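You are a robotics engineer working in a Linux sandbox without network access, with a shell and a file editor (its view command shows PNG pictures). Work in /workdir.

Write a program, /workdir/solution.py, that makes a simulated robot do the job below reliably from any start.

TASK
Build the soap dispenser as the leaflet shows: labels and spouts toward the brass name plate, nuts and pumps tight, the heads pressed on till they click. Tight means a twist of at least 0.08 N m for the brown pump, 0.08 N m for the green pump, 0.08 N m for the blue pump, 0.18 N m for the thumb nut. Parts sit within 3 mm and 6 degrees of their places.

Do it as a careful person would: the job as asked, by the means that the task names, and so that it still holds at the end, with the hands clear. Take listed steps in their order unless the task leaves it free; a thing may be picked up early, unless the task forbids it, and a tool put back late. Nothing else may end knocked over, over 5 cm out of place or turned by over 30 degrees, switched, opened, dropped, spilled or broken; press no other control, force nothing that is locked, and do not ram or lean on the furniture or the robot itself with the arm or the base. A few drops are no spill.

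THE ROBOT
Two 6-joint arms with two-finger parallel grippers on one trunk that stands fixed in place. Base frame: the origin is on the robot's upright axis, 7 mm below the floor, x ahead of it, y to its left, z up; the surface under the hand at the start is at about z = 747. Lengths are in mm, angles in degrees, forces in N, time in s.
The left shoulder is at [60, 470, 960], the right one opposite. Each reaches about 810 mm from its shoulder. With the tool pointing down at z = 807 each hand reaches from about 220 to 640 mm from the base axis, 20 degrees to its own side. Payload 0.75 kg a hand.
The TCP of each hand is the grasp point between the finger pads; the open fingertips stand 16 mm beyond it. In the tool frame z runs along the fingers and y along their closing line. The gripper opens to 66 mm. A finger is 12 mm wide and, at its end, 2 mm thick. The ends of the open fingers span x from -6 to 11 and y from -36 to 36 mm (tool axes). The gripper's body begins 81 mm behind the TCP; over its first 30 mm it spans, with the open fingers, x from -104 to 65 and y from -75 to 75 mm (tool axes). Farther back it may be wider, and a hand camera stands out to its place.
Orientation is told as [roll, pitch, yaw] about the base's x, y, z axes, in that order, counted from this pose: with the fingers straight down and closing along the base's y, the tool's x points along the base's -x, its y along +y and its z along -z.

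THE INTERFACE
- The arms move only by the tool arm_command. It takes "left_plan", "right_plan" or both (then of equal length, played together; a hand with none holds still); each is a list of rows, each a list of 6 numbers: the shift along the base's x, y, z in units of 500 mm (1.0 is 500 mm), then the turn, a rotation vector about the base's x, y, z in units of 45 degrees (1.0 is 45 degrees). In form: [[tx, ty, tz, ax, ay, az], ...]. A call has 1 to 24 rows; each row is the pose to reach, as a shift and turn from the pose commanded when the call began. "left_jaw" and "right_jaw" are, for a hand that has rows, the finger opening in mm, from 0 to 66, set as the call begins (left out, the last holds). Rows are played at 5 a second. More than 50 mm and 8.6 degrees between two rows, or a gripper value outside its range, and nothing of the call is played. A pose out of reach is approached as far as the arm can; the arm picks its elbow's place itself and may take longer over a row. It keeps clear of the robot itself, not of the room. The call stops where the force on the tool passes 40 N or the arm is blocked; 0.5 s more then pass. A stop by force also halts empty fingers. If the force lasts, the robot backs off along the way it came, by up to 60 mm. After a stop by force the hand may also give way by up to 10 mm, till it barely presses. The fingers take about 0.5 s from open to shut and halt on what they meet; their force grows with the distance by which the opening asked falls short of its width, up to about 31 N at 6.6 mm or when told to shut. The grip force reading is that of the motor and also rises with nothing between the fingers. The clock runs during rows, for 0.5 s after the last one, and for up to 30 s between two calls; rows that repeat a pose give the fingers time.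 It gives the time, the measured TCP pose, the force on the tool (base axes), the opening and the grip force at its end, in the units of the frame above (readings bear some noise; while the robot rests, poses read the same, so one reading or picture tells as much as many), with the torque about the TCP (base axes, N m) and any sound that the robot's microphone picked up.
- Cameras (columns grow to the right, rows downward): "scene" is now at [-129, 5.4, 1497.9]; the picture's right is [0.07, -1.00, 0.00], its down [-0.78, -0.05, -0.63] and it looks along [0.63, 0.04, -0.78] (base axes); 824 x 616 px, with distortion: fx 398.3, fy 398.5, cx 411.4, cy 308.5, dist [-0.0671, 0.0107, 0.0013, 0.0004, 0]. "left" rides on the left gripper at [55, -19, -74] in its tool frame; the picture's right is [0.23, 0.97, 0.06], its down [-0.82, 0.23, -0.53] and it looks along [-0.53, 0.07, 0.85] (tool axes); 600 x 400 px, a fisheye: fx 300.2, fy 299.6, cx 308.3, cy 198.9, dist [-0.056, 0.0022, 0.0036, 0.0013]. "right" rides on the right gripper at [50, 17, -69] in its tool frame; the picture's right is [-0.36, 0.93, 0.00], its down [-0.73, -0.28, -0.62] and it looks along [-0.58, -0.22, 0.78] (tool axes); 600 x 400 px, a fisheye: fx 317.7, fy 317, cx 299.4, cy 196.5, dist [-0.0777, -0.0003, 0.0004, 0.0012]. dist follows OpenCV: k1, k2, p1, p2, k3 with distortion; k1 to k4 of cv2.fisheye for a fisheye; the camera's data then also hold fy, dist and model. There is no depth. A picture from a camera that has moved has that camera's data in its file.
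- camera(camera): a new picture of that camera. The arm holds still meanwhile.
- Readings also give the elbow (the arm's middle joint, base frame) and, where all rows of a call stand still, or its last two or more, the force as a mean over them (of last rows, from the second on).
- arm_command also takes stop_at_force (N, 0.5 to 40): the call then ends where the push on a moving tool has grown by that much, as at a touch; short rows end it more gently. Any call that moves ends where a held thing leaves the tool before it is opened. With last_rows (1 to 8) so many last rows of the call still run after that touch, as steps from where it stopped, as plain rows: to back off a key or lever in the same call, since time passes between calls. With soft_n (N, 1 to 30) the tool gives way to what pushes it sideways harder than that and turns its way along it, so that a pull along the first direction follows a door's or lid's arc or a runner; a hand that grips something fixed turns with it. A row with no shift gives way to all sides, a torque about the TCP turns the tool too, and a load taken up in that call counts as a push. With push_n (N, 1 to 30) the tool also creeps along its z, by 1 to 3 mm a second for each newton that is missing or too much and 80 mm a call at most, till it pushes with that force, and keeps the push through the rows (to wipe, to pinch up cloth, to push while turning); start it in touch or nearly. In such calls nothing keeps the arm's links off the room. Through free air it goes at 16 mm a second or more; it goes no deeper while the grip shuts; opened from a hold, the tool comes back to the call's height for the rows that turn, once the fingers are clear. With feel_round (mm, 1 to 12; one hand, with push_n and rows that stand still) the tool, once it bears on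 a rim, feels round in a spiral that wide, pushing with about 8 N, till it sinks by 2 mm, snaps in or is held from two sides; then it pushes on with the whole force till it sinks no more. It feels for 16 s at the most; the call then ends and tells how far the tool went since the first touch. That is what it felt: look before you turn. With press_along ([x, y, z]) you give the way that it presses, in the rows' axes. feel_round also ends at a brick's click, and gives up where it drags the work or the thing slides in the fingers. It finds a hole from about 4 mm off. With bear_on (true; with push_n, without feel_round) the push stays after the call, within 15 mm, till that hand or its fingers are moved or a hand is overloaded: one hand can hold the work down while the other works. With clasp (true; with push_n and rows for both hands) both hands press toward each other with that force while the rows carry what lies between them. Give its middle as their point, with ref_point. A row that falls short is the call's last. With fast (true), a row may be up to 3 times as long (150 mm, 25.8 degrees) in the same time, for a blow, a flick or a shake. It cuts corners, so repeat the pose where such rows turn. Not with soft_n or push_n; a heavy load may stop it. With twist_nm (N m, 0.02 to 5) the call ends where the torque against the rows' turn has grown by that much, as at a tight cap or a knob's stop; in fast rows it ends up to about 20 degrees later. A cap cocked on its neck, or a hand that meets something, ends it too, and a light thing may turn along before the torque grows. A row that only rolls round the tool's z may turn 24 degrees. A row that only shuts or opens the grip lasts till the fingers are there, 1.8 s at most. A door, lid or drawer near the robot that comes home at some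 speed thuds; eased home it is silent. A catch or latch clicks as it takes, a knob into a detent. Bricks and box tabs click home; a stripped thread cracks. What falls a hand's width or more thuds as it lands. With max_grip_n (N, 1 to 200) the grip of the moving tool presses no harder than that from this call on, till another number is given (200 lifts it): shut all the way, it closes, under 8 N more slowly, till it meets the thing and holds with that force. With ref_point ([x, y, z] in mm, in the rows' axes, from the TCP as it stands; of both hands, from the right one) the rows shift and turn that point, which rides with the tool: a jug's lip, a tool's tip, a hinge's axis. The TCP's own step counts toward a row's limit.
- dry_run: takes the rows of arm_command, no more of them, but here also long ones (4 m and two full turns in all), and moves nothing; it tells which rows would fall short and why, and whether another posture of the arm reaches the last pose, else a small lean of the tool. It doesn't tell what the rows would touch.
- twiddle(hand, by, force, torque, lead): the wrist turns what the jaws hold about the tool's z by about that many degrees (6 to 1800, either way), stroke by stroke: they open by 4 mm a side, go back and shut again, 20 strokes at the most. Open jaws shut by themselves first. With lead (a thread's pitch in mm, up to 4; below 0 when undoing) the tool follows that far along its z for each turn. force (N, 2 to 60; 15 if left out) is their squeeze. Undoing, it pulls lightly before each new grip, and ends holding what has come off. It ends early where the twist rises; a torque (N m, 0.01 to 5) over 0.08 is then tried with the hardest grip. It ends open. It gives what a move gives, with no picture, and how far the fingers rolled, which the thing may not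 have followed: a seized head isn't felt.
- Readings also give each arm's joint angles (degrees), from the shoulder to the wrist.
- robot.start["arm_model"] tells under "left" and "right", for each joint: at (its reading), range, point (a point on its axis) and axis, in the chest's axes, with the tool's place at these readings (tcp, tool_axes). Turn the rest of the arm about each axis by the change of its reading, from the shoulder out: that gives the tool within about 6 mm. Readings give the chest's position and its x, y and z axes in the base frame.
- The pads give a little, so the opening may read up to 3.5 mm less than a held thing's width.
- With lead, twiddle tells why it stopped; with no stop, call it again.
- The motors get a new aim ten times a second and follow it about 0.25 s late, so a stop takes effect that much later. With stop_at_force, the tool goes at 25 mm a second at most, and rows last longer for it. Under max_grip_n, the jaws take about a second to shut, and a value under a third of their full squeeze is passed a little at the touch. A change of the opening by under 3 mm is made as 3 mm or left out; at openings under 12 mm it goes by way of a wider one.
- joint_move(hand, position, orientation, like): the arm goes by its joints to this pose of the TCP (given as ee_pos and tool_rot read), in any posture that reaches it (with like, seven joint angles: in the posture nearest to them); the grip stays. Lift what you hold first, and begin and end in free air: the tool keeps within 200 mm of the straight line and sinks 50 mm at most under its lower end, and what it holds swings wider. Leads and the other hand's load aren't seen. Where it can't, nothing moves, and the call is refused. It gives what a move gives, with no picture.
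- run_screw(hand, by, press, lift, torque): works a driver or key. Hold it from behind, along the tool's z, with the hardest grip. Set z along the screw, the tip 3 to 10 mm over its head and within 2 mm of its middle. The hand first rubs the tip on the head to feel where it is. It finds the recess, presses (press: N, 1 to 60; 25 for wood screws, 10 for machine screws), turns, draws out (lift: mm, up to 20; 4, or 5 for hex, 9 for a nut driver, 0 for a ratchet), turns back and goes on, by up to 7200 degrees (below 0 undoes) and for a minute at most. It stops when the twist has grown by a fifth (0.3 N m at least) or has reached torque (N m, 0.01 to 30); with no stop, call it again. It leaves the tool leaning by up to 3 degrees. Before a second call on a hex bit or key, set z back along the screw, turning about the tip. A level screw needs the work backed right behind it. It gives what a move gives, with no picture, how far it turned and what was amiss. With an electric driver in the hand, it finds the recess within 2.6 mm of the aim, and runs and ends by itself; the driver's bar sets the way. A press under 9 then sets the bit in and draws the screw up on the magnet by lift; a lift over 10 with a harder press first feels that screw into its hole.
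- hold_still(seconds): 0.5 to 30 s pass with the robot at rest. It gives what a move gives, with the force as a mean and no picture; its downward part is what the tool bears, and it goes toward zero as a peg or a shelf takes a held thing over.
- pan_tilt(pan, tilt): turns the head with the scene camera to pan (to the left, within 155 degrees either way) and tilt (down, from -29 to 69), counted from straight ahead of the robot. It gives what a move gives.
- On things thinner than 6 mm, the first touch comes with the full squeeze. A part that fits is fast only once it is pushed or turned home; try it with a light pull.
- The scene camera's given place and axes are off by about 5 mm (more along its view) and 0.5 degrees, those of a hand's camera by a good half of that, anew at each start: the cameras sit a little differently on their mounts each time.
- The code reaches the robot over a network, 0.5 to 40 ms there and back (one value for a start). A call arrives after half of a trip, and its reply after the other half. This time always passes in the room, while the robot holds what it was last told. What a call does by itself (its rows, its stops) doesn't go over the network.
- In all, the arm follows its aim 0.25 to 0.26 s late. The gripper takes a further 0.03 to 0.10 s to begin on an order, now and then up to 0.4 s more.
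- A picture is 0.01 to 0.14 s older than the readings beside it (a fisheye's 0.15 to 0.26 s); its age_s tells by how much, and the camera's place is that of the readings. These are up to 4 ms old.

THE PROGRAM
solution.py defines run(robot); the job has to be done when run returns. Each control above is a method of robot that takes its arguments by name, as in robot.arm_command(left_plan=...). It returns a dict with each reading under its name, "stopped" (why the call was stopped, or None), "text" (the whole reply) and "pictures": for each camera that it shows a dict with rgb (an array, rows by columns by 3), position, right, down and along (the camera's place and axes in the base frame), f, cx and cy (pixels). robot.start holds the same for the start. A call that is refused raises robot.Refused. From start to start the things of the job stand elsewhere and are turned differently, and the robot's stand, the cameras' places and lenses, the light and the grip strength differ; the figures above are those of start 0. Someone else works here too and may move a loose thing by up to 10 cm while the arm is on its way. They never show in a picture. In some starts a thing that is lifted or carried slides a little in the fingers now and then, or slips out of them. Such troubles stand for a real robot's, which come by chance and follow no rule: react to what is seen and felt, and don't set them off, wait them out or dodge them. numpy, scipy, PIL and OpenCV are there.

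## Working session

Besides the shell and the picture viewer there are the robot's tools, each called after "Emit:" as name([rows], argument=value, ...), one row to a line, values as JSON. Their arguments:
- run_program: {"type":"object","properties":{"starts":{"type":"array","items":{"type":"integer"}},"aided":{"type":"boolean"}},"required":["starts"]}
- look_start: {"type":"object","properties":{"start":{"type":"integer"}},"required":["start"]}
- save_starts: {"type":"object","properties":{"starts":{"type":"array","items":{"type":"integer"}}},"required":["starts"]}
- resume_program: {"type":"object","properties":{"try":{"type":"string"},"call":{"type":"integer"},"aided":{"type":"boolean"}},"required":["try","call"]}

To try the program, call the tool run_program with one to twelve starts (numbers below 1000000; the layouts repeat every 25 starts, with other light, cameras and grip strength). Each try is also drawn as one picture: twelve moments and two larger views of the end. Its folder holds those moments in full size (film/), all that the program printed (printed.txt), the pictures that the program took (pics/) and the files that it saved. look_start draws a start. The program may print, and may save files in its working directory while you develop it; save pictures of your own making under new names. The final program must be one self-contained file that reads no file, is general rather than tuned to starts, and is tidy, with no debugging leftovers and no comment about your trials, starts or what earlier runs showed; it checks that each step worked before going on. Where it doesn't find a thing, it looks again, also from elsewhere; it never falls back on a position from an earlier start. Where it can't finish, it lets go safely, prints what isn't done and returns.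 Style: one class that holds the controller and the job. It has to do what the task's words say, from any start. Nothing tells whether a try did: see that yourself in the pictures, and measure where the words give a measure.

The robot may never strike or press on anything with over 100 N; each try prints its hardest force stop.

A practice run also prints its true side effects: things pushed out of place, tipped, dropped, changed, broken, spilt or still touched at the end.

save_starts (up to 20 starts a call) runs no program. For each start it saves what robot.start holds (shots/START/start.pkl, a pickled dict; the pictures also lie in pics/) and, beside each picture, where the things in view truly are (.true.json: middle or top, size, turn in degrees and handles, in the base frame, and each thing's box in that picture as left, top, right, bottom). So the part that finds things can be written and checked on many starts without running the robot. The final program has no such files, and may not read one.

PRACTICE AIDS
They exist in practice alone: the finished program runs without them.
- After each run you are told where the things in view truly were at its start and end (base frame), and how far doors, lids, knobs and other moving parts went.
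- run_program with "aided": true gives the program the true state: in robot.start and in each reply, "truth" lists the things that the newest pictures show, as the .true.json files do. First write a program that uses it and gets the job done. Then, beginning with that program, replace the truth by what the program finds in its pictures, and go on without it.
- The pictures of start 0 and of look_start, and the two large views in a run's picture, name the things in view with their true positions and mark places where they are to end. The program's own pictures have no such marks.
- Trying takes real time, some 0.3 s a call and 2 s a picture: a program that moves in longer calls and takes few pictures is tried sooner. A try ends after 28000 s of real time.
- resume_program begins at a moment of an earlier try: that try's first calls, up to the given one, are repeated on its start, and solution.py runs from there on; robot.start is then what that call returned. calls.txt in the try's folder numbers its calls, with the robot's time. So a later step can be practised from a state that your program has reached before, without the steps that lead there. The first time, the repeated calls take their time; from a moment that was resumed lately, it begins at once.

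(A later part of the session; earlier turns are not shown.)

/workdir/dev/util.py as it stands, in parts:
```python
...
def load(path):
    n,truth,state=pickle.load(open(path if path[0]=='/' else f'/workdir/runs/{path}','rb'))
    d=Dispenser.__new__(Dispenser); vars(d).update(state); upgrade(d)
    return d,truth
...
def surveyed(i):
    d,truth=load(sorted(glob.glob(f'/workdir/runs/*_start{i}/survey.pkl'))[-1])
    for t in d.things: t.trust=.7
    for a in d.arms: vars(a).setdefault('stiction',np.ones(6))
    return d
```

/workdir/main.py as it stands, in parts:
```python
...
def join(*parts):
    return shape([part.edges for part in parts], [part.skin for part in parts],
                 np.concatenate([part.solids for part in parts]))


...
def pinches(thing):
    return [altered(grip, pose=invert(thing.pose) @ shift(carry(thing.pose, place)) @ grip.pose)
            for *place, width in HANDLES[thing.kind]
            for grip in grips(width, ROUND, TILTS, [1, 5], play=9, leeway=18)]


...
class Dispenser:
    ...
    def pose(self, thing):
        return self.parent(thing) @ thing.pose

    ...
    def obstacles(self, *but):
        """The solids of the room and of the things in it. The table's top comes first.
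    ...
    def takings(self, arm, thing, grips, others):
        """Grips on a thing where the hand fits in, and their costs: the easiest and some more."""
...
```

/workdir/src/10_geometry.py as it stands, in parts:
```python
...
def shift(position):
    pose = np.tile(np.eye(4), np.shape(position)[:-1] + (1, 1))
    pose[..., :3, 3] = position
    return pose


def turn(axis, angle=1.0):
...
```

```bash
cd /workdir && cat src/70_handling.py | cut -c1-120
```

```text
    # Planning moves

    def table_edge(self):
        """The outline of the bare table that has been seen, as an upright solid."""
        bare = np.uint8(self.bare > 0.3).reshape(len(set(self.cells[:, 0])), -1)
        bare = cv2.morphologyEx(bare, cv2.MORPH_OPEN, np.ones((5, 5)), borderValue=0)
        return np.insert(ConvexHull(self.cells[bare.ravel() > 0, :2]).equations, 2, 0, 1)[None]

    def effort(self, arm, tools):
        tilt = slant(-tools[..., :3, 2])
        return strain(self.solve(arm, tools)) + np.where(tilt > 76, np.inf, (tilt / 50) ** 2)

    def takings(self, arm, thing, grips, others):
        """Grips on a thing where the hand fits in, and their costs: the easiest and some more."""
        tools = self.pose(thing) @ np.array([grip.pose for grip in grips])
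        costs = self.effort(arm, tools) + [grip.cost for grip in grips]
        jaws = np.array([grip.jaw for grip in grips]) * np.isfinite(costs)
        solids = np.r_[others, self.solids(thing)]
        for jaw in set(jaws) - {0}:
            room = self.room(arm, self.solve(arm, tools[jaws == jaw]), hand_balls(jaw), solids)
            costs[jaws == jaw] += np.where(room < 0, np.inf, np.exp(-abs(room)))
        costs += self.random.uniform(0, 0.2 + self.mishaps, len(grips))
        usable = np.argsort(costs)[:np.isfinite(costs).sum()]
        usable = np.r_[usable[:40], self.random.permutation(usable[40:])[:40]]
        return [grips[index] for index in usable], costs[usable]

    def access(self, thing, others):
        """The cost of the easiest way to take a thing from among these solids."""
        best = np.inf
        for arm in self.arms:
            for grip, cost in zip(*self.takings(arm, thing, thing.grips, others)):
                way = cost + 1.5 < best and self.way(arm, thing, thing.pose, grip, others, 0)
                best = min(best, cost + way.risk) if way else best
        return best

    def way(self, arm, thing, pose, grip, others, rise):
        """The shifts that lead out from a grip on a thing at this pose, and their risk.

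        With a rise, the thing is in the dispenser and the way leads that far straight up.
        """
        tool, balls = pose @ grip.pose, hand_balls(grip.jaw)
        solids = others if thing.hand else np.r_[others, placed(thing.shape.solids, pose)]
        if self.room(arm, self.solve(arm, tool[None]), balls, solids)[0] < 0:
            return None
        flat = [unit(axis * (1, 1, 0)) for axis in (-tool[:3, 2], pose[:3, 2], -pose[:3, 2])]
        direct = [70 * Z, -80 * tool[:3, 2]] + [130 * pose[:3, 2]] * int(0.2 < pose[2, 2] < 0.98)
        outs, ways = direct + [size * axis for size in (70, 150) for axis in flat], []
        for rank, out in enumerate([rise * Z] if rise else outs):
            shifts = np.outer((0, 0.12, 0.3, 0.5, 0.75, 1), out)
            if rank >= len(direct):
                shifts = shifts[[0, 1, 2, 3, 5, 5]] + np.outer((0, 12, 12, 12, 12, 60), Z)
            path = self.solve(arm, shift(shifts) @ tool)
            if headroom(path).min() < 0:
                continue
            room = self.room(arm, path, balls, solids[1:])
            if not rise:
                track = refined(np.r_[shifts, shifts[-1:] + 45 * Z], 4)
                load = clearance(others[1:], hull(thing, pose)[:, :3] + track[:, None]).min(-1)
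                load -= np.minimum(np.where(length(track) < 20, -3, 3), load[0] - 2)
                room = np.minimum(room, load[1:].reshape(-1, 4).min(-1))
            if room.min() > 0 and room[-1] > 4:
                ways.append(Record(shifts=shifts, risk=rank / 5 + 3 * np.exp(-room / 3).max()))
                if room.min() > 4:
                    break
        return min(ways, key=lambda way: way.risk, default=None)

    def plan(self, thing, goals, grips, costs=0, rise=0, keep_off=()):
        """The easiest move of a thing to one of the goals: an arm, a grip and both ways."""
        others, moves = self.obstacles(thing), []
        crowded = np.concatenate([others, *keep_off])
        for arm in [thing.hand] if thing.hand else self.arms:
            if thing.hand:
                usable = [altered(arm.grip, pose=invert(thing.pose))]
                taking, ways_in = 0, {0: Record(risk=0)}
            else:
                (usable, taking), ways_in = self.takings(arm, thing, grips, others), {}
            poses = np.reshape([grip.pose for grip in usable], (-1, 4, 4))
            totals = (taking + self.effort(arm, goals[:, None] @ poses)
                      + np.reshape(costs, (-1, 1)) + 0.2 * arm.parked)
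            trials = np.zeros(len(goals))
            for row, column in zip(*np.unravel_index(np.argsort(totals, None), totals.shape)):
                total, grip = totals[row, column], usable[column]
                lowest = min((move.cost for move in moves), default=np.inf)
                if trials.sum() > 200 or total + 0.3 >= lowest:
                    break
                if trials[row] > 3 + 400 / len(goals):
                    continue
                if column not in ways_in:
                    ways_in[column] = self.way(arm, thing, self.pose(thing), grip, others,
                                               thing.mounted and thing.fitting.rise)
                way_in = ways_in[column]
                way_out = way_in and self.way(arm, thing, goals[row], grip, crowded, rise)
                trials[row] += 20 if way_out else bool(way_in)
                if way_out:
                    moves.append(Record(arm=arm, grip=grip, goal=goals[row], way_in=way_in,
                                        way_out=way_out, cost=total + way_in.risk + way_out.risk))
        return min(moves, key=lambda move: move.cost, default=None)

    def seats(self, thing):
        """The poses on the base where a part may go and no other one is."""
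        taken = [other.seat[:3, 3] for other in without(self.parts, [thing]) if other.mounted]
        return np.concatenate([shift(place) @ thing.fitting.spins for place in thing.places
                               if all(length(spot - place) > 5 for spot in taken)])

    def free_spots(self, thing, rests, keep_off):
        """Resting poses on bare table, and their costs for being near other things or the edge."""
        cells = self.cells[(self.bare > 0.3) & (self.cells[:, 0] < 620)
                           & (abs(self.cells[:, 1]) < 580)]
        spots = (self.table.pose @ shift(self.random.choice(cells, 2500))
                 @ turn(Z, self.random.uniform(0, 360, 2500)) @ self.random.choice(rests, 2500))
        points = carry(spots, hull(thing, ROOM)[:, :3])
        margin = -clearance(self.table_edge(), points).max(-1) - (45 if thing.round else 30)
        solids = np.concatenate([self.obstacles(thing)[1:], placed(STAND_PLACE, self.home),
                                 *self.bar_rest, *keep_off])
        shadows = points * (1, 1, 0) + carry(self.table.pose, 6 * Z)
        room = np.minimum(clearance(solids, shadows), clearance(solids, points)).min(-1)
        fine = (room > 20 - 1.5 * self.mishaps) & (margin > -3 * self.mishaps)
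        return spots[fine], 3 * np.exp(-room[fine] / 30) + 4 * np.exp(-margin[fine] / 30)

    def plan_mount(self, thing):
        """The move that takes a part to its seat, or the stand back to its place."""
        if not thing.fitting:
            return self.plan(thing, self.home[None], thing.grips)
        return self.plan(thing, self.site @ shift(Z * thing.fitting.fall) @ self.seats(thing),
                         [grip for grip in thing.grips if grip.final], rise=thing.fitting.rise)

    def onward(self, thing, poses, site):
        """Each arm's effort to mount a part from each of these poses, by its reach alone."""
        tools = np.array([grip.pose for grip in thing.grips if grip.final])
        seats, efforts = site @ self.seats(thing)[:, None] @ tools, []
        for arm in self.arms:
            mounting = np.maximum(*[self.effort(arm, shift(Z * height) @ seats)
                                    for height in (0, thing.fitting.rise)]).min(0)
            best = np.argsort(mounting + self.random.uniform(0, 2, len(tools)))[:60]
            taking = self.effort(arm, poses[:, None] @ tools[best])
            efforts.append(np.min(taking + mounting[best], -1))
        return np.array(efforts)

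    def landing(self, thing, pose):
        return self.table.pose @ grounded(thing.shape, invert(self.table.pose) @ pose)

    def stances(self, thing):
        """The ways to set a thing down, the best first: as usual, on its side, or just as it is."""
        kept = grounded(thing.shape, shift(-self.pose(thing)[None, :3, 3]) @ self.pose(thing))
        return thing.rests[:1], thing.rests[:3], kept

    def plan_righting(self, thing, keep_off):
        """A move that brings a fallen thing a quarter turn nearer to upright."""
        rests = shift(Z * HOVER) @ thing.rests[thing.rests[:, 2, 2] > thing.pose[2, 2] + 0.5]
        return len(rests) and self.plan(thing, self.free_spots(thing, rests, keep_off)[0],
                                        thing.grips)

    def plan_relay(self, thing, rests, waiting):
        """A move to a free spot away from the waiting things; if possible, one to go on from."""
        keep_off = self.reserved + [self.solids(other, 40) for other in waiting]
        spots, costs = self.free_spots(thing, rests, keep_off)
        costs += length(spots[:, :3, 3] - self.pose(thing)[:3, 3]) / 500
        costs += self.random.uniform(0, 0.5, len(costs))
        onward = self.onward(thing, spots, self.site) if thing.fitting else 0 * costs[None]
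        astray, moves = 12 + length(spots[:, :2, 3] - (330, 0)) / 40, []
        for _ in range(8):
            move = self.plan(thing, spots, thing.grips, costs + np.minimum(onward.min(0), astray),
                             keep_off=keep_off)
            if not move:
                break
            arrived = altered(thing, pose=self.landing(thing, move.goal), hand=None, mounted=False)
            move.sequel = self.plan_mount(arrived) or self.plan_righting(arrived, keep_off)
            if move.sequel:
                return move
            moves.append(move)
            spacing = length(spots[:, :3, 3] - move.goal[:3, 3])
            costs += 2 * (spacing < 50)
            onward[onward[:, spacing < 1].min(1).argmin()] += 2
        return moves[self.random.integers(len(moves))] if moves else None

    def plan_tug(self, thing):
        """A drag of a badly placed part into the open and toward an arm."""
        steps = np.concatenate([circle(24) * size for size in (35, 80)])
        tracks = shift(np.linspace(0 * steps, steps, 8, axis=1)) @ thing.pose
        points = carry(tracks, hull(thing, ROOM)[:, :3])
        room = np.minimum(clearance(self.obstacles(thing)[1:], points),
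                          -clearance(self.table_edge(), points)).min(-1)
        span = np.min([length(points[:, -1].mean(1) - arm.shoulder[:3, 3]) for arm in self.arms], 0)
        costs = abs(span - 480) / 25 + 8 * np.exp(-room[:, -1] / 30)
        free = room.min(-1) > np.minimum(room[:, 0] - 1, 8)
        return self.plan(thing, tracks[free, -1], pinches(thing), costs[free])

    # Picking up and putting down

    def confirm(self, arm, thing, planned):
        """Looks whether a thing still is where a move was planned for."""
        self.look(arm)
        if not thing.trust or max(departure(thing, self.pose(thing), planned)) > 15:
            raise RuntimeError(f"the {thing.name} isn't where it was")

    def shut(self, arm, thing):
        self.jaw(arm, 0)
        thing.views = []
        if abs(self.opening(arm) + 1 - arm.grip.width) > arm.grip.leeway:
            thing.trust, thing.fit, thing.upset = 0, 0, max(thing.upset, 1)
            raise RuntimeError(f"the grip missed the {thing.name}")

    def grasp(self, thing, move):
        """Closes a hand on a thing, and tells the thing's pose in it."""
        arm, grip, shifts, planned = move.arm, move.grip, move.way_in.shifts, self.pose(thing)
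        self.note("move", thing, arm, move.cost, move.goal[:3, 3], grip.width,
                  slant(-(planned @ grip.pose)[:3, 2]), shifts[-1])
        arm.grip = grip
        self.travel(arm, self.solve(arm, shift(shifts[-1]) @ planned @ grip.pose), grip.jaw)
        self.confirm(arm, thing, planned)
        path = self.solve(arm, shift(shifts) @ self.pose(thing) @ grip.pose)
        if self.room(arm, path, self.balls(arm), self.obstacles(thing)[1:]).min() < -4:
            raise RuntimeError(f"something has come in the way to the {thing.name}")
        if length(shifts[-1] * (1, 1, 0)) > 60:
            self.swing(arm, through([arm.joints, path[-2]]))
        self.settle(arm, shift(shifts[2]) @ self.pose(thing) @ grip.pose, 2)
        self.confirm(arm, thing, planned)
        self.settle(arm, self.pose(thing) @ grip.pose, 1.0, 8)
        held = invert(self.tool(arm)) @ self.pose(thing)
        self.shut(arm, thing)
        self.note("gripped", thing, self.opening(arm), gap(held, invert(grip.pose)))
        return shift(-Y * carry(held @ grip.pose, 11 * Z)) @ held

    def pick(self, thing, move):
        arm, threaded = move.arm, thing is self.bar and thing.mounted
        self.assume(thing, self.grasp(thing, move), (0.8, 0.3, 0.8, 0.7, 1, 0.7), hand=arm)
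        arm.load, arm.sighted, start = thing, None, self.tool(arm)
        if threaded:
            self.draw_back(arm, thing.fitting.gates[0])
        for offset in move.way_in.shifts[[-1] if threaded else [1, -2, -1]]:
            self.glide(arm, shift(offset) @ start, 12)
        self.look(arm)

    def holding(self, arm, pose):
        """The tool pose that brings the arm's load to this pose."""
        return pose @ invert(arm.load.pose)

    def release(self, arm, pose, sigma, under):
        thing, arm.load = arm.load, None
        thing.upset = int(under is self.table and thing.upset > 0)
        self.assume(thing, pose, sigma, under=under)
        self.let_go(arm)

    def let_go(self, arm):
        self.jaw(arm, arm.grip.jaw)
        self.retreat(arm)
        self.look(arm)

    def relay(self, thing, move):
        """Carries a thing to another place on the table."""
        arm, shifts = move.arm, move.way_out.shifts
        if not thing.hand:
            self.pick(thing, move)
        self.travel(arm, self.solve(arm, self.holding(arm, shift(shifts[-1]) @ move.goal)))
        self.look(arm)
        self.settle(arm, self.holding(arm, shift(shifts[1]) @ move.goal), 2)
        self.play(arm, self.line(arm, self.holding(arm, shift(-Z) @ move.goal), 3))
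        self.push(arm, arm.joints, 0)
        self.jaw(arm, self.opening(arm) + 4)
        thing.trust = 0
        self.release(arm, self.landing(thing, move.goal), (3, 3, 0.3, 0.2, 0.2, 5), self.table)

    def pull(self, thing, move):
        """Drags a thing along the table, as hard as that takes."""
        arm, aim = move.arm, move.goal @ invert(self.grasp(thing, move))
        ahead = unit(gap(aim, self.tool(arm))[:3] * (1, 1, 0))
        for force in range(5 * (thing is self.base), 22, 4):
            if gap(aim, self.tool(arm))[:3] @ ahead > 4:
                self.play(arm, self.line(arm, aim, 5) + give(arm.joints, force * ahead))
        self.push(arm, arm.joints, 0)
        thing.pose, thing.trust = shift(gap(self.tool(arm), aim)[:3] * (1, 1, 0)) @ move.goal, 0
        self.loosen(thing, (4, 4, 0, 0, 0, 3))
        arm.haven = self.tool(arm)[:3, 3] + move.way_out.shifts[-1]
        self.let_go(arm)

    def set_aside(self, thing, *waiting):
        """Moves a thing to a free spot. A neighbour that keeps the hand off it goes first.

        A fallen thing is let go a little above the table, which leaves the hand room to lean.
        What can't be set down in any stance is dragged.
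        """
        for attempt, stance in enumerate((0, 0, 0, 1, 1, 2, 2, 2, 2) if thing.fitting else [0] * 5):
            self.find(thing)
            taken = thing if attempt < 6 else altered(thing, grips=pinches(thing))
            rests = shift(Z * HOVER * bool(thing.upset and attempt)) @ self.stances(thing)[stance]
            if blocker := len(waiting) < 2 and attempt % 6 < 2 and self.blocker(taken, waiting):
                self.set_aside(blocker, thing, *waiting)
            elif move := self.plan_relay(thing, rests, waiting):
                return self.relay(thing, move)
            elif attempt == 1 and len(waiting) < 2:
                self.make_room(thing, *waiting)
            elif move := attempt > 5 and self.plan_tug(thing):
                return self.pull(thing, move)
        thing.trust = GOOD_FIT
        raise RuntimeError(f"the {thing.name} can't be moved")

    def make_room(self, thing, *waiting):
        """Clears the other parts off a spot that a thing could go to, and go on from."""
        others, emptied = without(self.loose_parts(), (thing, *waiting)), copy(self)
        emptied.things = without(self.things, others)
        move = emptied.plan_relay(thing, thing.rests[:1], waiting)
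        for other in others if move and move.sequel else ():
            if self.distance(other, placed(thing.shape.solids, move.goal)) < 45:
                arrived = altered(thing, pose=move.goal, mounted=False)
                self.set_aside(other, thing, arrived, *waiting)

    def put_down(self, thing):
        """Frees a hand of its load, in the best stance that it can."""
        for rests in self.stances(thing):
            for height in HOVER * np.arange(5 if thing is self.bar else 3):
                if move := self.plan_relay(thing, shift(Z * height) @ rests, ()):
                    return self.relay(thing, move)
                thing.upset = 1
        raise RuntimeError(f"the {thing.name} can't be put down")

    def loose_parts(self):
        return [part for part in self.parts if not (part.mounted or part.hand or part is self.bar)]

    def distance(self, thing, solids):
        return clearance(solids, hull(thing, self.pose(thing))[:, :3]).min()

    def blocker(self, thing, waiting):
        """The neighbour that keeps the hands off a thing, if any. The stand is the last resort."""
        cost = min(self.access(thing, self.obstacles(thing)), 15)
        movable = self.loose_parts() + [self.stand] * int(cost + 2 * self.mishaps > 9)
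        others = sorted(without(movable, (thing, *waiting)),
                        key=lambda other: self.distance(thing, self.solids(other)))[:5]
        if cost > 3.5 and others:
            for gone in [[other] for other in others] + [others[:count] for count in range(2, 6)]:
                if self.access(thing, self.obstacles(thing, *gone)) < cost - 2.5:
                    return gone[-1]
        return None

    def restore_stand(self):
        """Puts the pump stand back if it has been moved."""
        for _ in range(5):
            self.find(self.stand)
            if length(gap(self.stand.pose, self.home)) < 22:
                return
            if move := self.plan_mount(self.stand):
                self.relay(self.stand, move)
            else:
                self.set_aside(self.stand)
        raise RuntimeError("the pump stand isn't back in its place")
```

```bash
cd /workdir && export OMP_NUM_THREADS=1; cat src/80_job.py | cut -c1-120
```

```text
    # Bringing the base within reach. The hands have to come straight down on it.

    def stretch(self, poses):
        """The longest span from shoulder to wrist that the work takes, at each pose of the base."""
        wrists = carry(poses, np.r_[grid(POCKETS, [0], [230]), grid(POSTS, [0], [190])] + Z * HAND)
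        return np.min([length(wrists - arm.root.pose[:3, 3]) for arm in self.arms], 0).max(-1)

    def dragged(self, handle, step):
        """The poses that the base trails through when a point on its long axis is pulled."""
        track = [self.base.pose @ shift(X * handle)]
        for _ in range(6):
            swerve = np.cross(track[-1][:3, 0] * handle, step) / (handle ** 2 + GYRATION ** 2)
            track.append(nudge(track[-1], np.r_[step, np.degrees(swerve)] / 6))
        return track @ shift(-X * handle)

    def in_way(self, thing, track):
        gaps = clearance(FINISHED, carry(invert(track), hull(thing, thing.pose)[:, :3])).min(-1)
        return gaps.min() < min(16, gaps[0] - 3)

    def hindrance(self, thing, solids):
        """The cost of taking a thing past these solids and the room's own."""
        return self.access(thing, np.r_[self.obstacles(*self.things[1:]), solids])

    def stuck(self):
        """The parts that can't be cleared away while the base stands where it does."""
        return [self.bar] + [part for part in self.loose_parts()
                             if self.hindrance(part, self.solids(self.base, 3)) > 9]

    def choose_drag(self):
        """The easiest drag of the base to where it leaves room for everything else."""
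        drags = grid(range(-300, 301, 15), range(-300, 301, 15), [0], (0, *POSTS))
        fixed, stuck = self.obstacles(self.base, *self.loose_parts())[1:], self.stuck()
        corners, top, best = hull(self.base, ROOM)[:, :3], self.table_edge(), Record(cost=np.inf)
        wanted = [thing for thing in stuck if self.hindrance(thing, self.deck) < 15]
        for *step, handle in drags[np.argsort(length(drags[:, :3]))]:
            track = self.dragged(handle, step)
            stretch, points = self.stretch(track[-1]), carry(track, corners)
            cost = any(step) + length(step) / 100 + max(stretch - 575, 0) / 12
            if cost >= best.cost or stretch > (588 if any(step) else 594):
                continue
            room = clearance(fixed, points).min(-1)
            overhang = np.mean(clearance(top, points) > CELL / 2, -1)
            if (room.min() < min(14, room[0] - 3) or overhang[-1] > max(overhang[0], 0.25)
                    or any(self.in_way(thing, track) for thing in stuck + [self.stand])):
                continue
            cost += any(step) * (3 * np.exp(-room[-1] / 20) + 6 * overhang[-1])
            cost += sum(self.in_way(part, track) for part in self.loose_parts())
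            if cost < best.cost:
                cost += sum(min(self.onward(part, part.pose[None], track[-1]).min(), 8) * weight
                            for part, weight in zip(self.parts, (0.08, 0.08, 0.08, 0.5)))
            if cost < best.cost and all(self.hindrance(thing, placed(FINISHED, track[-1], 3)) < 15
                                        for thing in wanted):
                best = Record(handle=handle, step=np.array(step), track=track, cost=cost)
        if best.cost == np.inf:
            raise RuntimeError("there is no place within reach for the base")
        return best

    def clear_way(self, track):
        """Moves the parts that the base would run into, or that it or the stand would wall in."""
        walls = np.r_[placed(FINISHED, self.site, 3), placed(self.stand.shape.solids, self.home, 3)]
        self.reserved = [placed(FINISHED, pose) for pose in track]
        self.reserved.append(placed(FINISHED, self.site, 15))
        for part in without(self.loose_parts(), self.stuck()):
            if self.in_way(part, track) or self.hindrance(part, walls) > 5:
                self.set_aside(part)
        self.restore_stand()

    def slide(self, drag):
        """Drags the base, which is too heavy to lift, a stretch toward its site."""
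        base, step = self.base, drag.step / np.ceil(length(drag.step) / 100)
        goal = self.dragged(drag.handle, step)[-1]
        grips = [grip for grip in base.grips if abs(grip.pose[0, 3] - drag.handle) < 55]
        move = self.plan(base, goal[None], grips)
        if move:
            self.pull(base, move)
        elif blocker := self.blocker(altered(base, grips=grips), ()):
            self.set_aside(blocker, base)
        else:
            raise RuntimeError("no hand gets at the base")

    def place_base(self):
        for _ in range(10):
            self.read_mark(self.base)
            drag = self.choose_drag()
            self.site = drag.track[-1]
            self.note("site", drag.handle, drag.step, drag.cost, self.stretch(self.base.pose))
            self.clear_way(drag.track)
            if not drag.step.any():
                return
            self.slide(drag)
        raise RuntimeError("the base doesn't come within reach")

    # Mounting a part

    def target(self, thing, height=0):
        """The pose this high over a part's seat, in line with the part that carries it."""
        seat = thing.seat.copy()
        if thing.support:
            level = seat[2, 3] - thing.support.seat[2, 3]
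            seat[:2, 3] = carry(thing.support.pose, Z * level)[:2]
        return self.base.pose @ shift(Z * height) @ seat

    def miss(self, thing, tip=ROOM):
        return gap(self.pose(thing) @ tip, self.target(thing) @ tip)

    def lead(self, thing, gate, offset=0):
        """How far a part's worst point is beside a gate, and how high above it."""
        misses = np.array([self.miss(thing, tip)[:3] - offset for tip in gate.tips])
        return length(misses[:, :2]).max(), misses[:, 2].max() - gate.entry

    def fetch(self, thing):
        """Brings a part over its seat, by way of other spots if no single grip can do that."""
        for relays in range(5):
            if not self.read_mark(self.base):
                raise LookupError("the name plate can't be made out")
            sure = self.read_mark(thing)
            self.site = self.base.pose
            move = sure and self.plan_mount(thing)
            if move:
                arm = move.arm
                thing.seat = shift(-Z * thing.fitting.fall) @ invert(self.site) @ move.goal
                self.pick(thing, move)
                self.check_hold(arm)
                above = self.holding(arm, self.target(thing, thing.fitting.rise))
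                self.travel(arm, self.solve(arm, above))
                self.confirm(arm, self.base, self.site)
                return arm
            if relays:
                self.make_room(thing)
            self.set_aside(thing)
        raise RuntimeError(f"no grip brings the {thing.name} to its place")

    def check_hold(self, arm):
        thing = arm.load
        stray = gap(invert(thing.pose) @ shift(11 * Z), arm.grip.pose @ shift(11 * Z))
        if length(stray * (1, 1, 0.6, 0.5, 0.5, 0.2)) > thing.fitting.slip or not thing.trust:
            self.note("stray", stray)
            raise RuntimeError(f"the {thing.name} has slid in the fingers")

    def line_up(self, arm, gate, offset):
        """Brings the load down to a gate in shrinking steps, looking after each one."""
        def goal(height):
            return self.holding(arm, shift(offset) @ self.target(thing, gate.entry + height))
        thing = arm.load
        if self.miss(thing)[2] > gate.entry + 20:
            self.settle(arm, goal(20), 3, 10)
        for _ in range(9):
            self.look(arm)
            self.check_hold(arm)
            sideways, height = self.lead(thing, gate, offset)
            self.note("line", np.r_[sideways, height], self.miss(thing, gate.tips.mean(0)))
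            if height < -3 or (height < 5.5 and sideways < gate.tolerance):
                return
            if height < 4:
                self.trim(arm, goal(height), thing.pose @ gate.tips.mean(0))
            else:
                self.glide(arm, goal(max(0.55 * height, 2.5)), 3)

    def lower(self, arm, height, offset=0 * Z):
        goal = self.holding(arm, shift(offset) @ self.target(arm.load, height))
        return self.play(arm, self.line(arm, goal, 2))

    def sink(self, arm, gate, offset):
        """Lowers the load into a gate, and tells whether it went in.

        A head takes a light push. A nut hardly sinks, but its thread may seize it with a jerk.
        """
        thing = arm.load
        stopped = self.lower(arm, gate.entry - gate.depth, offset)
        if thing.kind == "head":
            self.press(arm, thing, (12, 15))
        if thing.fast or (thing.kind == "nut" and stopped):
            return True
        self.look(arm)
        sideways, height = self.lead(thing, gate)
        self.note("sunk", np.r_[sideways, height], self.miss(thing), self.reading[f"{arm.name}_force"])
        if thing.kind == "nut" and sideways < 1.6:
            return height < 2
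        return (height < -gate.depth / 2 and sideways < 3 + 2 * gate.tolerance
                and length(self.miss(thing)[3:5]) < 9)

    def press(self, arm, thing, forces):
        """Pushes a head down ever harder till it clicks. Tells whether it gave way instead."""
        joints, start = arm.joints, self.tool(arm)
        for force in forces:
            self.push(arm, joints, force)
            self.note("push", force, self.reading[f"{arm.name}_force"], self.tool(arm)[:3, 3])
            gone = length(gap(self.tool(arm), start)[:3]) > 11
            if thing.fast or gone:
                break
        self.push(arm, arm.joints, 0)
        return gone and not thing.fast

    def draw_back(self, arm, gate):
        """Lifts the load out of a gate, and tells whether it came. A caught nut doesn't.

        A bar that hangs by one end would wedge and draw a bottle out, so it is let down again.
        """
        before, nut = self.tool(arm), arm.load.kind == "nut"
        lift = 11 if nut else 8 + max(gate.entry - self.miss(arm.load)[2], 0)
        self.play(arm, self.line(arm, shift(lift * Z) @ before, 3))
        self.note("pulled", gap(self.tool(arm), before), self.reading[f"{arm.name}_force"])
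        if arm.load is self.bar:
            self.look(arm)
            if slant(self.pose(self.bar)[:3, 2]) > 12:
                self.play(arm, self.line(arm, before, 3))
                self.leave(arm, 3)
                raise RuntimeError("the lock bar hangs on a post")
        caught = nut and length(gap(self.tool(arm), before)[:3] * (0.7, 0.7, 1)) < 3.5
        if caught:
            self.push(arm, arm.joints, 0)
        return not caught

    def mount(self, thing):
        """Puts a part on its seat. Further tries vary the aim where the camera is least sure."""
        arm = self.fetch(thing)
        away = unit(gap(self.pose(thing), self.tool(arm) @ arm.camera.pose)[:3] * (1, 1, 0))
        for gate in thing.fitting.gates:
            for distance in (0, 0, 1.2, -1.2, 2.4, -2.4):
                offset = distance * (away + self.random.normal(0, 0.3) * np.cross(Z, away))
                self.line_up(arm, gate, offset)
                if self.sink(arm, gate, offset) or not self.draw_back(arm, gate):
                    break
            else:
                raise RuntimeError(f"the {thing.name} won't go in")
        if thing.kind in ("bottle", "pump"):
            self.lower(arm, thing.fitting.rest)
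        self.leave(arm)
        if thing is self.bar:
            self.examine(thing)

    def leave(self, arm, doubt=1):
        """Lets go of a part in its place. The bar may stay cocked, with one end on a post."""
        thing = arm.load
        rest = invert(self.base.pose) @ self.target(thing, thing.fitting.rest * (not thing.fast))
        sigma = (1, 1, 4, 1, 2, 2) if thing is self.bar else (1, 1, 1, 0.2, 0.2, 5)
        self.jolt(1)
        self.release(arm, rest, doubt * np.array(sigma), self.base)

    # Fastening a part

    def over(self, arm, thing, level):
        """The tool pose, at its present roll, with the pads on a part's axis at this level."""
        axis = self.target(thing) @ shift(Z * (level + 11))
        axis[:2, 3] = carry(self.pose(thing), 8 * Z)[:2]
        return axis @ turn(Z, heading((invert(axis) @ self.tool(arm))[:3, 1]) - 90) @ DOWN

    def come_over(self, thing, jaw):
        """Brings the handier arm upright over a mounted part."""
        tool = self.target(thing, 75) @ DOWN
        postures = [np.r_[self.solve(arm, tool)[:5], 0] for arm in self.arms]
        choice = np.argmin(strain(np.array(postures)) + [arm.parked / 2 for arm in self.arms])
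        arm, joints = self.arms[choice], postures[choice]
        arm.grip, joints[5] = thing.grips[0], arm.joints[5]
        self.travel(arm, joints, jaw)
        self.confirm(arm, thing, self.pose(thing))
        return arm

    def twist(self, arm):
        return -np.dot(self.reading[f"{arm.name}_wrist_torque"], self.read_tool(arm.name)[:3, 2])

    def torque_up(self, arm, torque):
        """Turns on in small steps, well past the torque or till the part begins to roll out of
        the fingers, and tells the highest twist."""
        twists, opening = [0], max(self.opening(arm), arm.grip.width - 2.5)
        while (len(twists) < 22 and arm.joints[5] < 172 and self.opening(arm) > opening - 1
               and np.mean(twists[-2:]) < torque + 0.11):
            self.roll(arm, arm.joints[5] + arm.lag[5] + 1.5, 2)
            twists.append(self.twist(arm))
        self.note("twists", (1000 * np.array(twists)).astype(int), arm.joints[5])
        self.jolt(2)
        return np.convolve(twists, (0.5, 0.5)).max()

    def tighten(self, thing):
        """Screws a nut or pump down stroke by stroke, till it is tight.

        Once it is snug, it is taken nearer the middle of the pads, off the wrist's axis.
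        """
        fitting, arm = thing.fitting, self.come_over(thing, thing.grips[0].jaw)
        height, twist = np.clip(self.miss(thing)[2], 0, fitting.rest), 0
        self.settle(arm, self.over(arm, thing, height + 28), 2)
        for _ in range(int(1.5 * fitting.rest / fitting.pitch) + 3):
            self.roll(arm, -STROKE)
            self.confirm(arm, thing, self.pose(thing))
            height = np.clip(self.miss(thing)[2], 0, fitting.rest)
            aside = shift(-2.5 * X * (twist > 0.12))
            self.settle(arm, self.over(arm, thing, height + 8.5) @ aside, 1, 4)
            self.shut(arm, thing)
            self.push(arm, arm.joints, 4)
            start = arm.joints[5]
            stopped = twist > 0.12 or self.roll(arm, STROKE, 14, fitting.pitch, twist_nm=0.1)
            self.note("stroke", height, arm.joints[5], stopped, self.miss(thing), self.opening(arm))
            sunk = min(height, fitting.pitch * (arm.joints[5] - start) / 360)
            thing.pose = shift(-Z * sunk) @ thing.pose
            self.loosen(thing, (0.3, 0.3, 0.6 * fitting.pitch, 0, 0, 0))
            self.jolt(0.5)
            twist = self.torque_up(arm, fitting.torque) if stopped else 0
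            thing.fast = twist > fitting.torque + 0.07
            if thing.fast:
                return self.let_go(arm)
            self.jaw(arm, arm.grip.jaw)
        raise RuntimeError(f"the {thing.name} doesn't come tight")

    def press_home(self, thing):
        """Presses a stiff head on with the shut fingertips."""
        arm = self.come_over(thing, 30)
        for level in (55, 45):
            self.settle(arm, self.over(arm, thing, level) @ shift(-3.6 * X), 1, 5)
            self.look(arm)
        self.jaw(arm, 6)
        self.play(arm, self.line(arm, self.over(arm, thing, 30) @ shift(-3.6 * X), 2))
        if self.press(arm, thing, range(12, 41, 4)):
            self.lose(thing)
        self.loosen(thing, (0.5, 0.5, 8, 1, 1, 2))
        self.jolt(2)
        self.retreat(arm)
        self.let_go(arm)
        if not thing.fast:
            raise RuntimeError(f"the {thing.name} didn't click")

    def straighten(self, thing):
        """Turns a head on its stem till the spout points toward the name plate."""
        arm = self.come_over(thing, thing.grips[0].jaw)
        askew = heading((invert(self.pose(thing)) @ self.tool(arm))[:3, 1])
        self.roll(arm, (arm.joints[5] + askew + 90) % 180 - 90)
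        for level in (45, 30):
            self.settle(arm, self.over(arm, thing, level), 2)
            self.confirm(arm, thing, self.pose(thing))
        self.settle(arm, self.over(arm, thing, 9), 1, 4)
        self.shut(arm, thing)
        start = arm.joints[5]
        self.roll(arm, np.clip(start + self.miss(thing)[5], -STROKE, STROKE), 5)
        thing.pose = thing.pose @ turn(Z, start - arm.joints[5])
        self.loosen(thing, self.freedom(thing))
        self.let_go(arm)

    def present(self, thing):
        """Whether a mounted part is still there. The more looks fail, the better one must fit."""
        fits, needed = [thing.fit], GOOD_FIT - 0.1 * thing.fast
        while not (there := np.maximum(fits, needed - 0.05).mean() > needed) and len(fits) < 7:
            self.examine(thing)
            fits.append(thing.fit)
        thing.trust = max(thing.trust, *fits) * there
        return there

    def seated(self, thing):
        distance, angle = departure(thing, self.pose(thing), self.target(thing, 1))
        self.note("seated", thing, self.miss(thing), int(100 * thing.fit), int(100 * thing.trust))
        return distance < 3 + thing.fast and angle < 6

    def check_bottles(self):
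        """Puts back any bottle that a mishap with the bar has drawn out."""
        for bottle in self.bottles:
            bottle.done = bottle.done and self.present(bottle)
            if not bottle.done:
                if self.bar.mounted:
                    self.set_aside(self.bar)
                self.install(bottle)

    def install(self, thing):
        if thing is self.bar and self.mishaps:
            self.check_bottles()
        self.current = thing
        self.note("begin", thing)
        self.find(self.base)
        if self.stretch(self.base.pose) > 599:
            self.place_base()
        if thing.mounted and not self.present(thing):
            self.lose(thing)
        in_place = self.engaged if thing.fitting.rest else self.seated
        if not thing.mounted or not (thing.fast or in_place(thing)):
            self.mount(thing)
        if thing.fitting.pitch and not thing.fast:
            self.tighten(thing)
        elif thing.kind == "head" and not thing.fast:
            self.press_home(thing)
        for _ in range(3):
            if thing.kind == "head" and self.present(thing) and abs(self.miss(thing)[5]) > 2.5:
                self.straighten(thing)
        thing.done = self.present(thing) and self.seated(thing)
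        if not thing.done:
            self.loosen(thing, 2 * self.freedom(thing))
            self.examine(thing)
            thing.done = self.present(thing) and self.seated(thing)
        if not thing.done and not (thing.fast and thing.trust):
            raise RuntimeError(f"the {thing.name} doesn't sit in its place")

    # The job

    def lose(self, thing):
        """Takes a thing to have fallen, and to lie somewhere below where it was."""
        place = shift(self.pose(thing)[:3, 3] * (1, 1, 0))
        self.assume(thing, self.table.pose @ place @ thing.rests[0], (30, 30, 1, 1, 1, 15),
                    under=self.table)
        thing.trust, thing.upset, thing.fast = 0, 1, False
        thing.votes[:] = 0

    def engaged(self, thing):
        """Whether a part is down on its seat, where a thread or a neck may have caught it."""
        miss, play = self.miss(thing), 26 if thing is self.bar else 4
        return thing.fitting and length(miss[:2]) < 5 and miss[2] < thing.fitting.rest + play

    def recover(self):
        """Gets the hands free and clear after a mishap."""
        for arm in self.arms:
            if arm.grip and (arm.load or not arm.parked):
                thing = arm.load
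                self.push(arm, arm.joints, 0)
                self.jolt(3)
                if thing and self.empty(arm) and length(self.miss(thing)[:2]) > 12:
                    self.lose(thing)
                    arm.load = None
                elif thing and (self.empty(arm) or self.engaged(thing)):
                    self.leave(arm, 3)
                if arm.load:
                    arm.sighted = None
                    self.loosen(thing, 2 * self.freedom(thing))
                else:
                    self.jaw(arm, arm.grip.jaw)
                self.retreat(arm)
                self.look(arm)
                if arm.load:
                    self.put_down(arm.load)

    def attempt(self, step, *arguments):
        """Does a step, starting it afresh after a mishap, and tells whether it worked."""
        for mishaps in range(9):
            self.mishaps = mishaps
            try:
                if mishaps or any(arm.load for arm in self.arms):
                    self.recover()
                step(*arguments)
                return True
            except (RuntimeError, LookupError, ValueError, self.robot.Refused) as trouble:
                print(f"Trouble: {trouble}")
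                self.note("trouble")
        return False

    def assemble(self):
        """Follows the leaflet's steps. A part that fails gets a second turn within its step."""
        for parts in (self.bottles, [self.bar], self.nuts, self.pumps, self.heads):
            for part in parts * 2:
                if not part.done and not self.attempt(self.install, part):
                    self.attempt(self.recover)
            if not all(part.done or part.fast for part in parts):
                return

    def build(self):
        if self.attempt(self.survey):
            if self.attempt(self.place_base):
                self.assemble()
            for step in (self.recover, self.overview, self.restore_stand):
                self.attempt(step)
        self.attempt(self.overview)
        missing = [part.name for part in self.parts if not part.done]
        print("Not done: " + ", ".join(missing) if missing else "The dispenser is built.")


def run(robot):
    Dispenser(robot).build()
```

```bash
cd /workdir && export OMP_NUM_THREADS=1; grep -n "LOWEST\|HIGHEST\|def headroom\|def inverse\|def forward" -A1 src/10_geometry.py | head -50; sed -n '/^def inverse/,/^def /p' src/10_geometry.py; cat > dev/t87.py <<'E'
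from util import *
d=surveyed(13); t=d.pumps[0]; print(t.name,t.pose[:3,3],t.pose[:3,2], d.table.pose[:3,3])
arm=d.arms[1] if d.arms[1].name=='right' else d.arms[0]
P0=t.pose.copy()
for yaw in (0,45,90,135,180):
  row=[]
  for r in range(660,830,15):
    a=np.radians(22); c=np.array([60+r*np.cos(a),-470+r*np.sin(a),0])
    t.pose=shift(c)@turn(Z,22+yaw)@t.rests[0]@shift(-9*Z)
    out=[]
    for G in (t.grips,pinches(t)):
        g,cs=d.takings(arm,t,G,d.obstacles(t)[:1]); out.append(f'{cs.min():.0f}' if len(cs) else '-')
    row.append(f'{r}:'+'/'.join(out))
  print(yaw,' '.join(row))
E
python dev/t87.py
```

```text
106:LOWEST = np.array([-120, -50, 17, -165, 16, -165])
107:HIGHEST = np.array([120, 80, 148, 165, 119, 165])
108-GIVE = np.array([0.3, 0.2, 0.2, 1.5, 1, 3])  # degrees for a newton metre
--
111:def forward(joints):
112-    """Elbow, wrist centre and tool pose."""
--
120:def inverse(tool):
121-    """Joints for a tool pose, with the elbow up and the wrist bent forward."""
--
140:def headroom(joints):
141-    """How far the joints are from their limits; negative beyond them."""
142:    return np.minimum(joints - LOWEST, HIGHEST - joints).min(-1)
143-
def inverse(tool):
    """Joints for a tool pose, with the elbow up and the wrist bent forward."""
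    wrist = carry(tool, -Z * HAND)
    span = length(wrist)
    cosine = (span ** 2 - UPPER_ARM ** 2 - FOREARM ** 2) / (2 * UPPER_ARM * FOREARM)
    elbow = np.arccos(np.clip(cosine, -1, 0.996))
    inner = np.arctan2(FOREARM * np.sin(elbow), UPPER_ARM + FOREARM * np.cos(elbow))
    waist, elbow = heading(wrist), np.degrees(elbow)
    shoulder = slant(unit(wrist)) - np.degrees(inner)
    hand = turn(Y, -shoulder - elbow) @ turn(Z, -waist) @ tool
    along, back = hand[..., :3, 2], hand[..., 2, :3] * (-1, 1, 1)
    return np.stack([waist, shoulder, elbow, heading(along), slant(along), heading(back)], -1)


def jacobian(joints):
brown pump [ 695.69 -210.3   762.51] [-0.99 -0.11 -0.  ] [  0.     0.   746.64]
0 660:-/- 675:-/- 690:-/- 705:-/- 720:-/- 735:-/- 750:-/- 765:-/- 780:-/- 795:-/- 810:-/- 825:-/-
45 660:-/- 675:-/- 690:-/- 705:-/- 720:-/- 735:-/- 750:-/- 765:-/- 780:-/- 795:-/- 810:-/- 825:-/-
90 660:-/- 675:-/- 690:-/- 705:-/- 720:-/- 735:-/- 750:-/- 765:-/- 780:-/- 795:-/- 810:-/- 825:-/-
135 660:-/- 675:-/- 690:-/- 705:-/- 720:-/- 735:-/- 750:-/- 765:-/- 780:-/- 795:-/- 810:-/- 825:-/-
180 660:-/- 675:-/- 690:-/- 705:-/- 720:-/- 735:-/- 750:-/- 765:-/- 780:-/- 795:-/- 810:-/- 825:-/-
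```

```bash
cd /workdir && export OMP_NUM_THREADS=1; sed -i 's/t.pose=shift(c)@/t.pose=d.table.pose@shift(c)@/' dev/t87.py; python dev/t87.py; grep -n "UPPER_ARM\b.*=\|^HAND" src/10_geometry.py; python - <<'E'
import pickle
s=pickle.load(open('/workdir/shots/13/start.pkl','rb'))
m=s['arm_model']['right']
for k,v in m.items(): print(k, v)
E
```

```text
brown pump [ 695.69 -210.3   762.51] [-0.99 -0.11 -0.  ] [  0.     0.   746.64]
0 660:1/0 675:1/0 690:1/0 705:2/0 720:2/0 735:-/1 750:-/1 765:-/1 780:-/1 795:-/1 810:-/2 825:-/2
45 660:1/0 675:1/0 690:1/0 705:2/1 720:-/1 735:-/1 750:-/1 765:-/2 780:-/2 795:-/3 810:-/- 825:-/-
90 660:1/1 675:-/2 690:-/2 705:-/3 720:-/- 735:-/- 750:-/- 765:-/- 780:-/- 795:-/- 810:-/- 825:-/-
135 660:1/1 675:1/1 690:1/1 705:2/1 720:-/2 735:-/4 750:-/- 765:-/- 780:-/- 795:-/- 810:-/- 825:-/-
180 660:1/1 675:1/1 690:1/1 705:1/1 720:2/2 735:3/3 750:5/- 765:-/- 780:-/- 795:-/- 810:-/- 825:-/-
105:UPPER_ARM, FOREARM, HAND = 305.9, 300.0, 199.7
at [34.69, 9.16, 0.0, 85.8, 0.03, 85.86, 34.46]
range [[-175.0, 175.0], [-104.0, 70.0], [0.0, 0.0], [2.0, 178.0], [-175.0, 175.0], [-105.0, 126.0], [-175.0, 175.0]]
point [[60.0, -470.0, -48.1], [60.0, -470.0, 0.0], [60.0, -470.0, 0.0], [147.6, -409.4, 286.7], [311.4, -295.9, 269.4], [393.3, -239.2, 260.7], [392.1, -240.0, 156.0]]
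axis [[0.0, 0.0, 1.0], [-0.5692, 0.8222, 0.0], [0.0, 0.0, 0.0], [-0.5692, 0.8222, 0.0], [0.8191, 0.5671, -0.0865], [-0.5691, 0.8222, 0.0006], [-0.0121, -0.0077, -0.9999]]
slides [False, False, False, False, False, False, False]
tcp [391.0, -240.8, 61.0]
tool_axes [[-0.9999, -0.0032, 0.0113], [-0.0032, 1.0, -0.0076], [-0.0113, -0.0077, -0.9999]]
```

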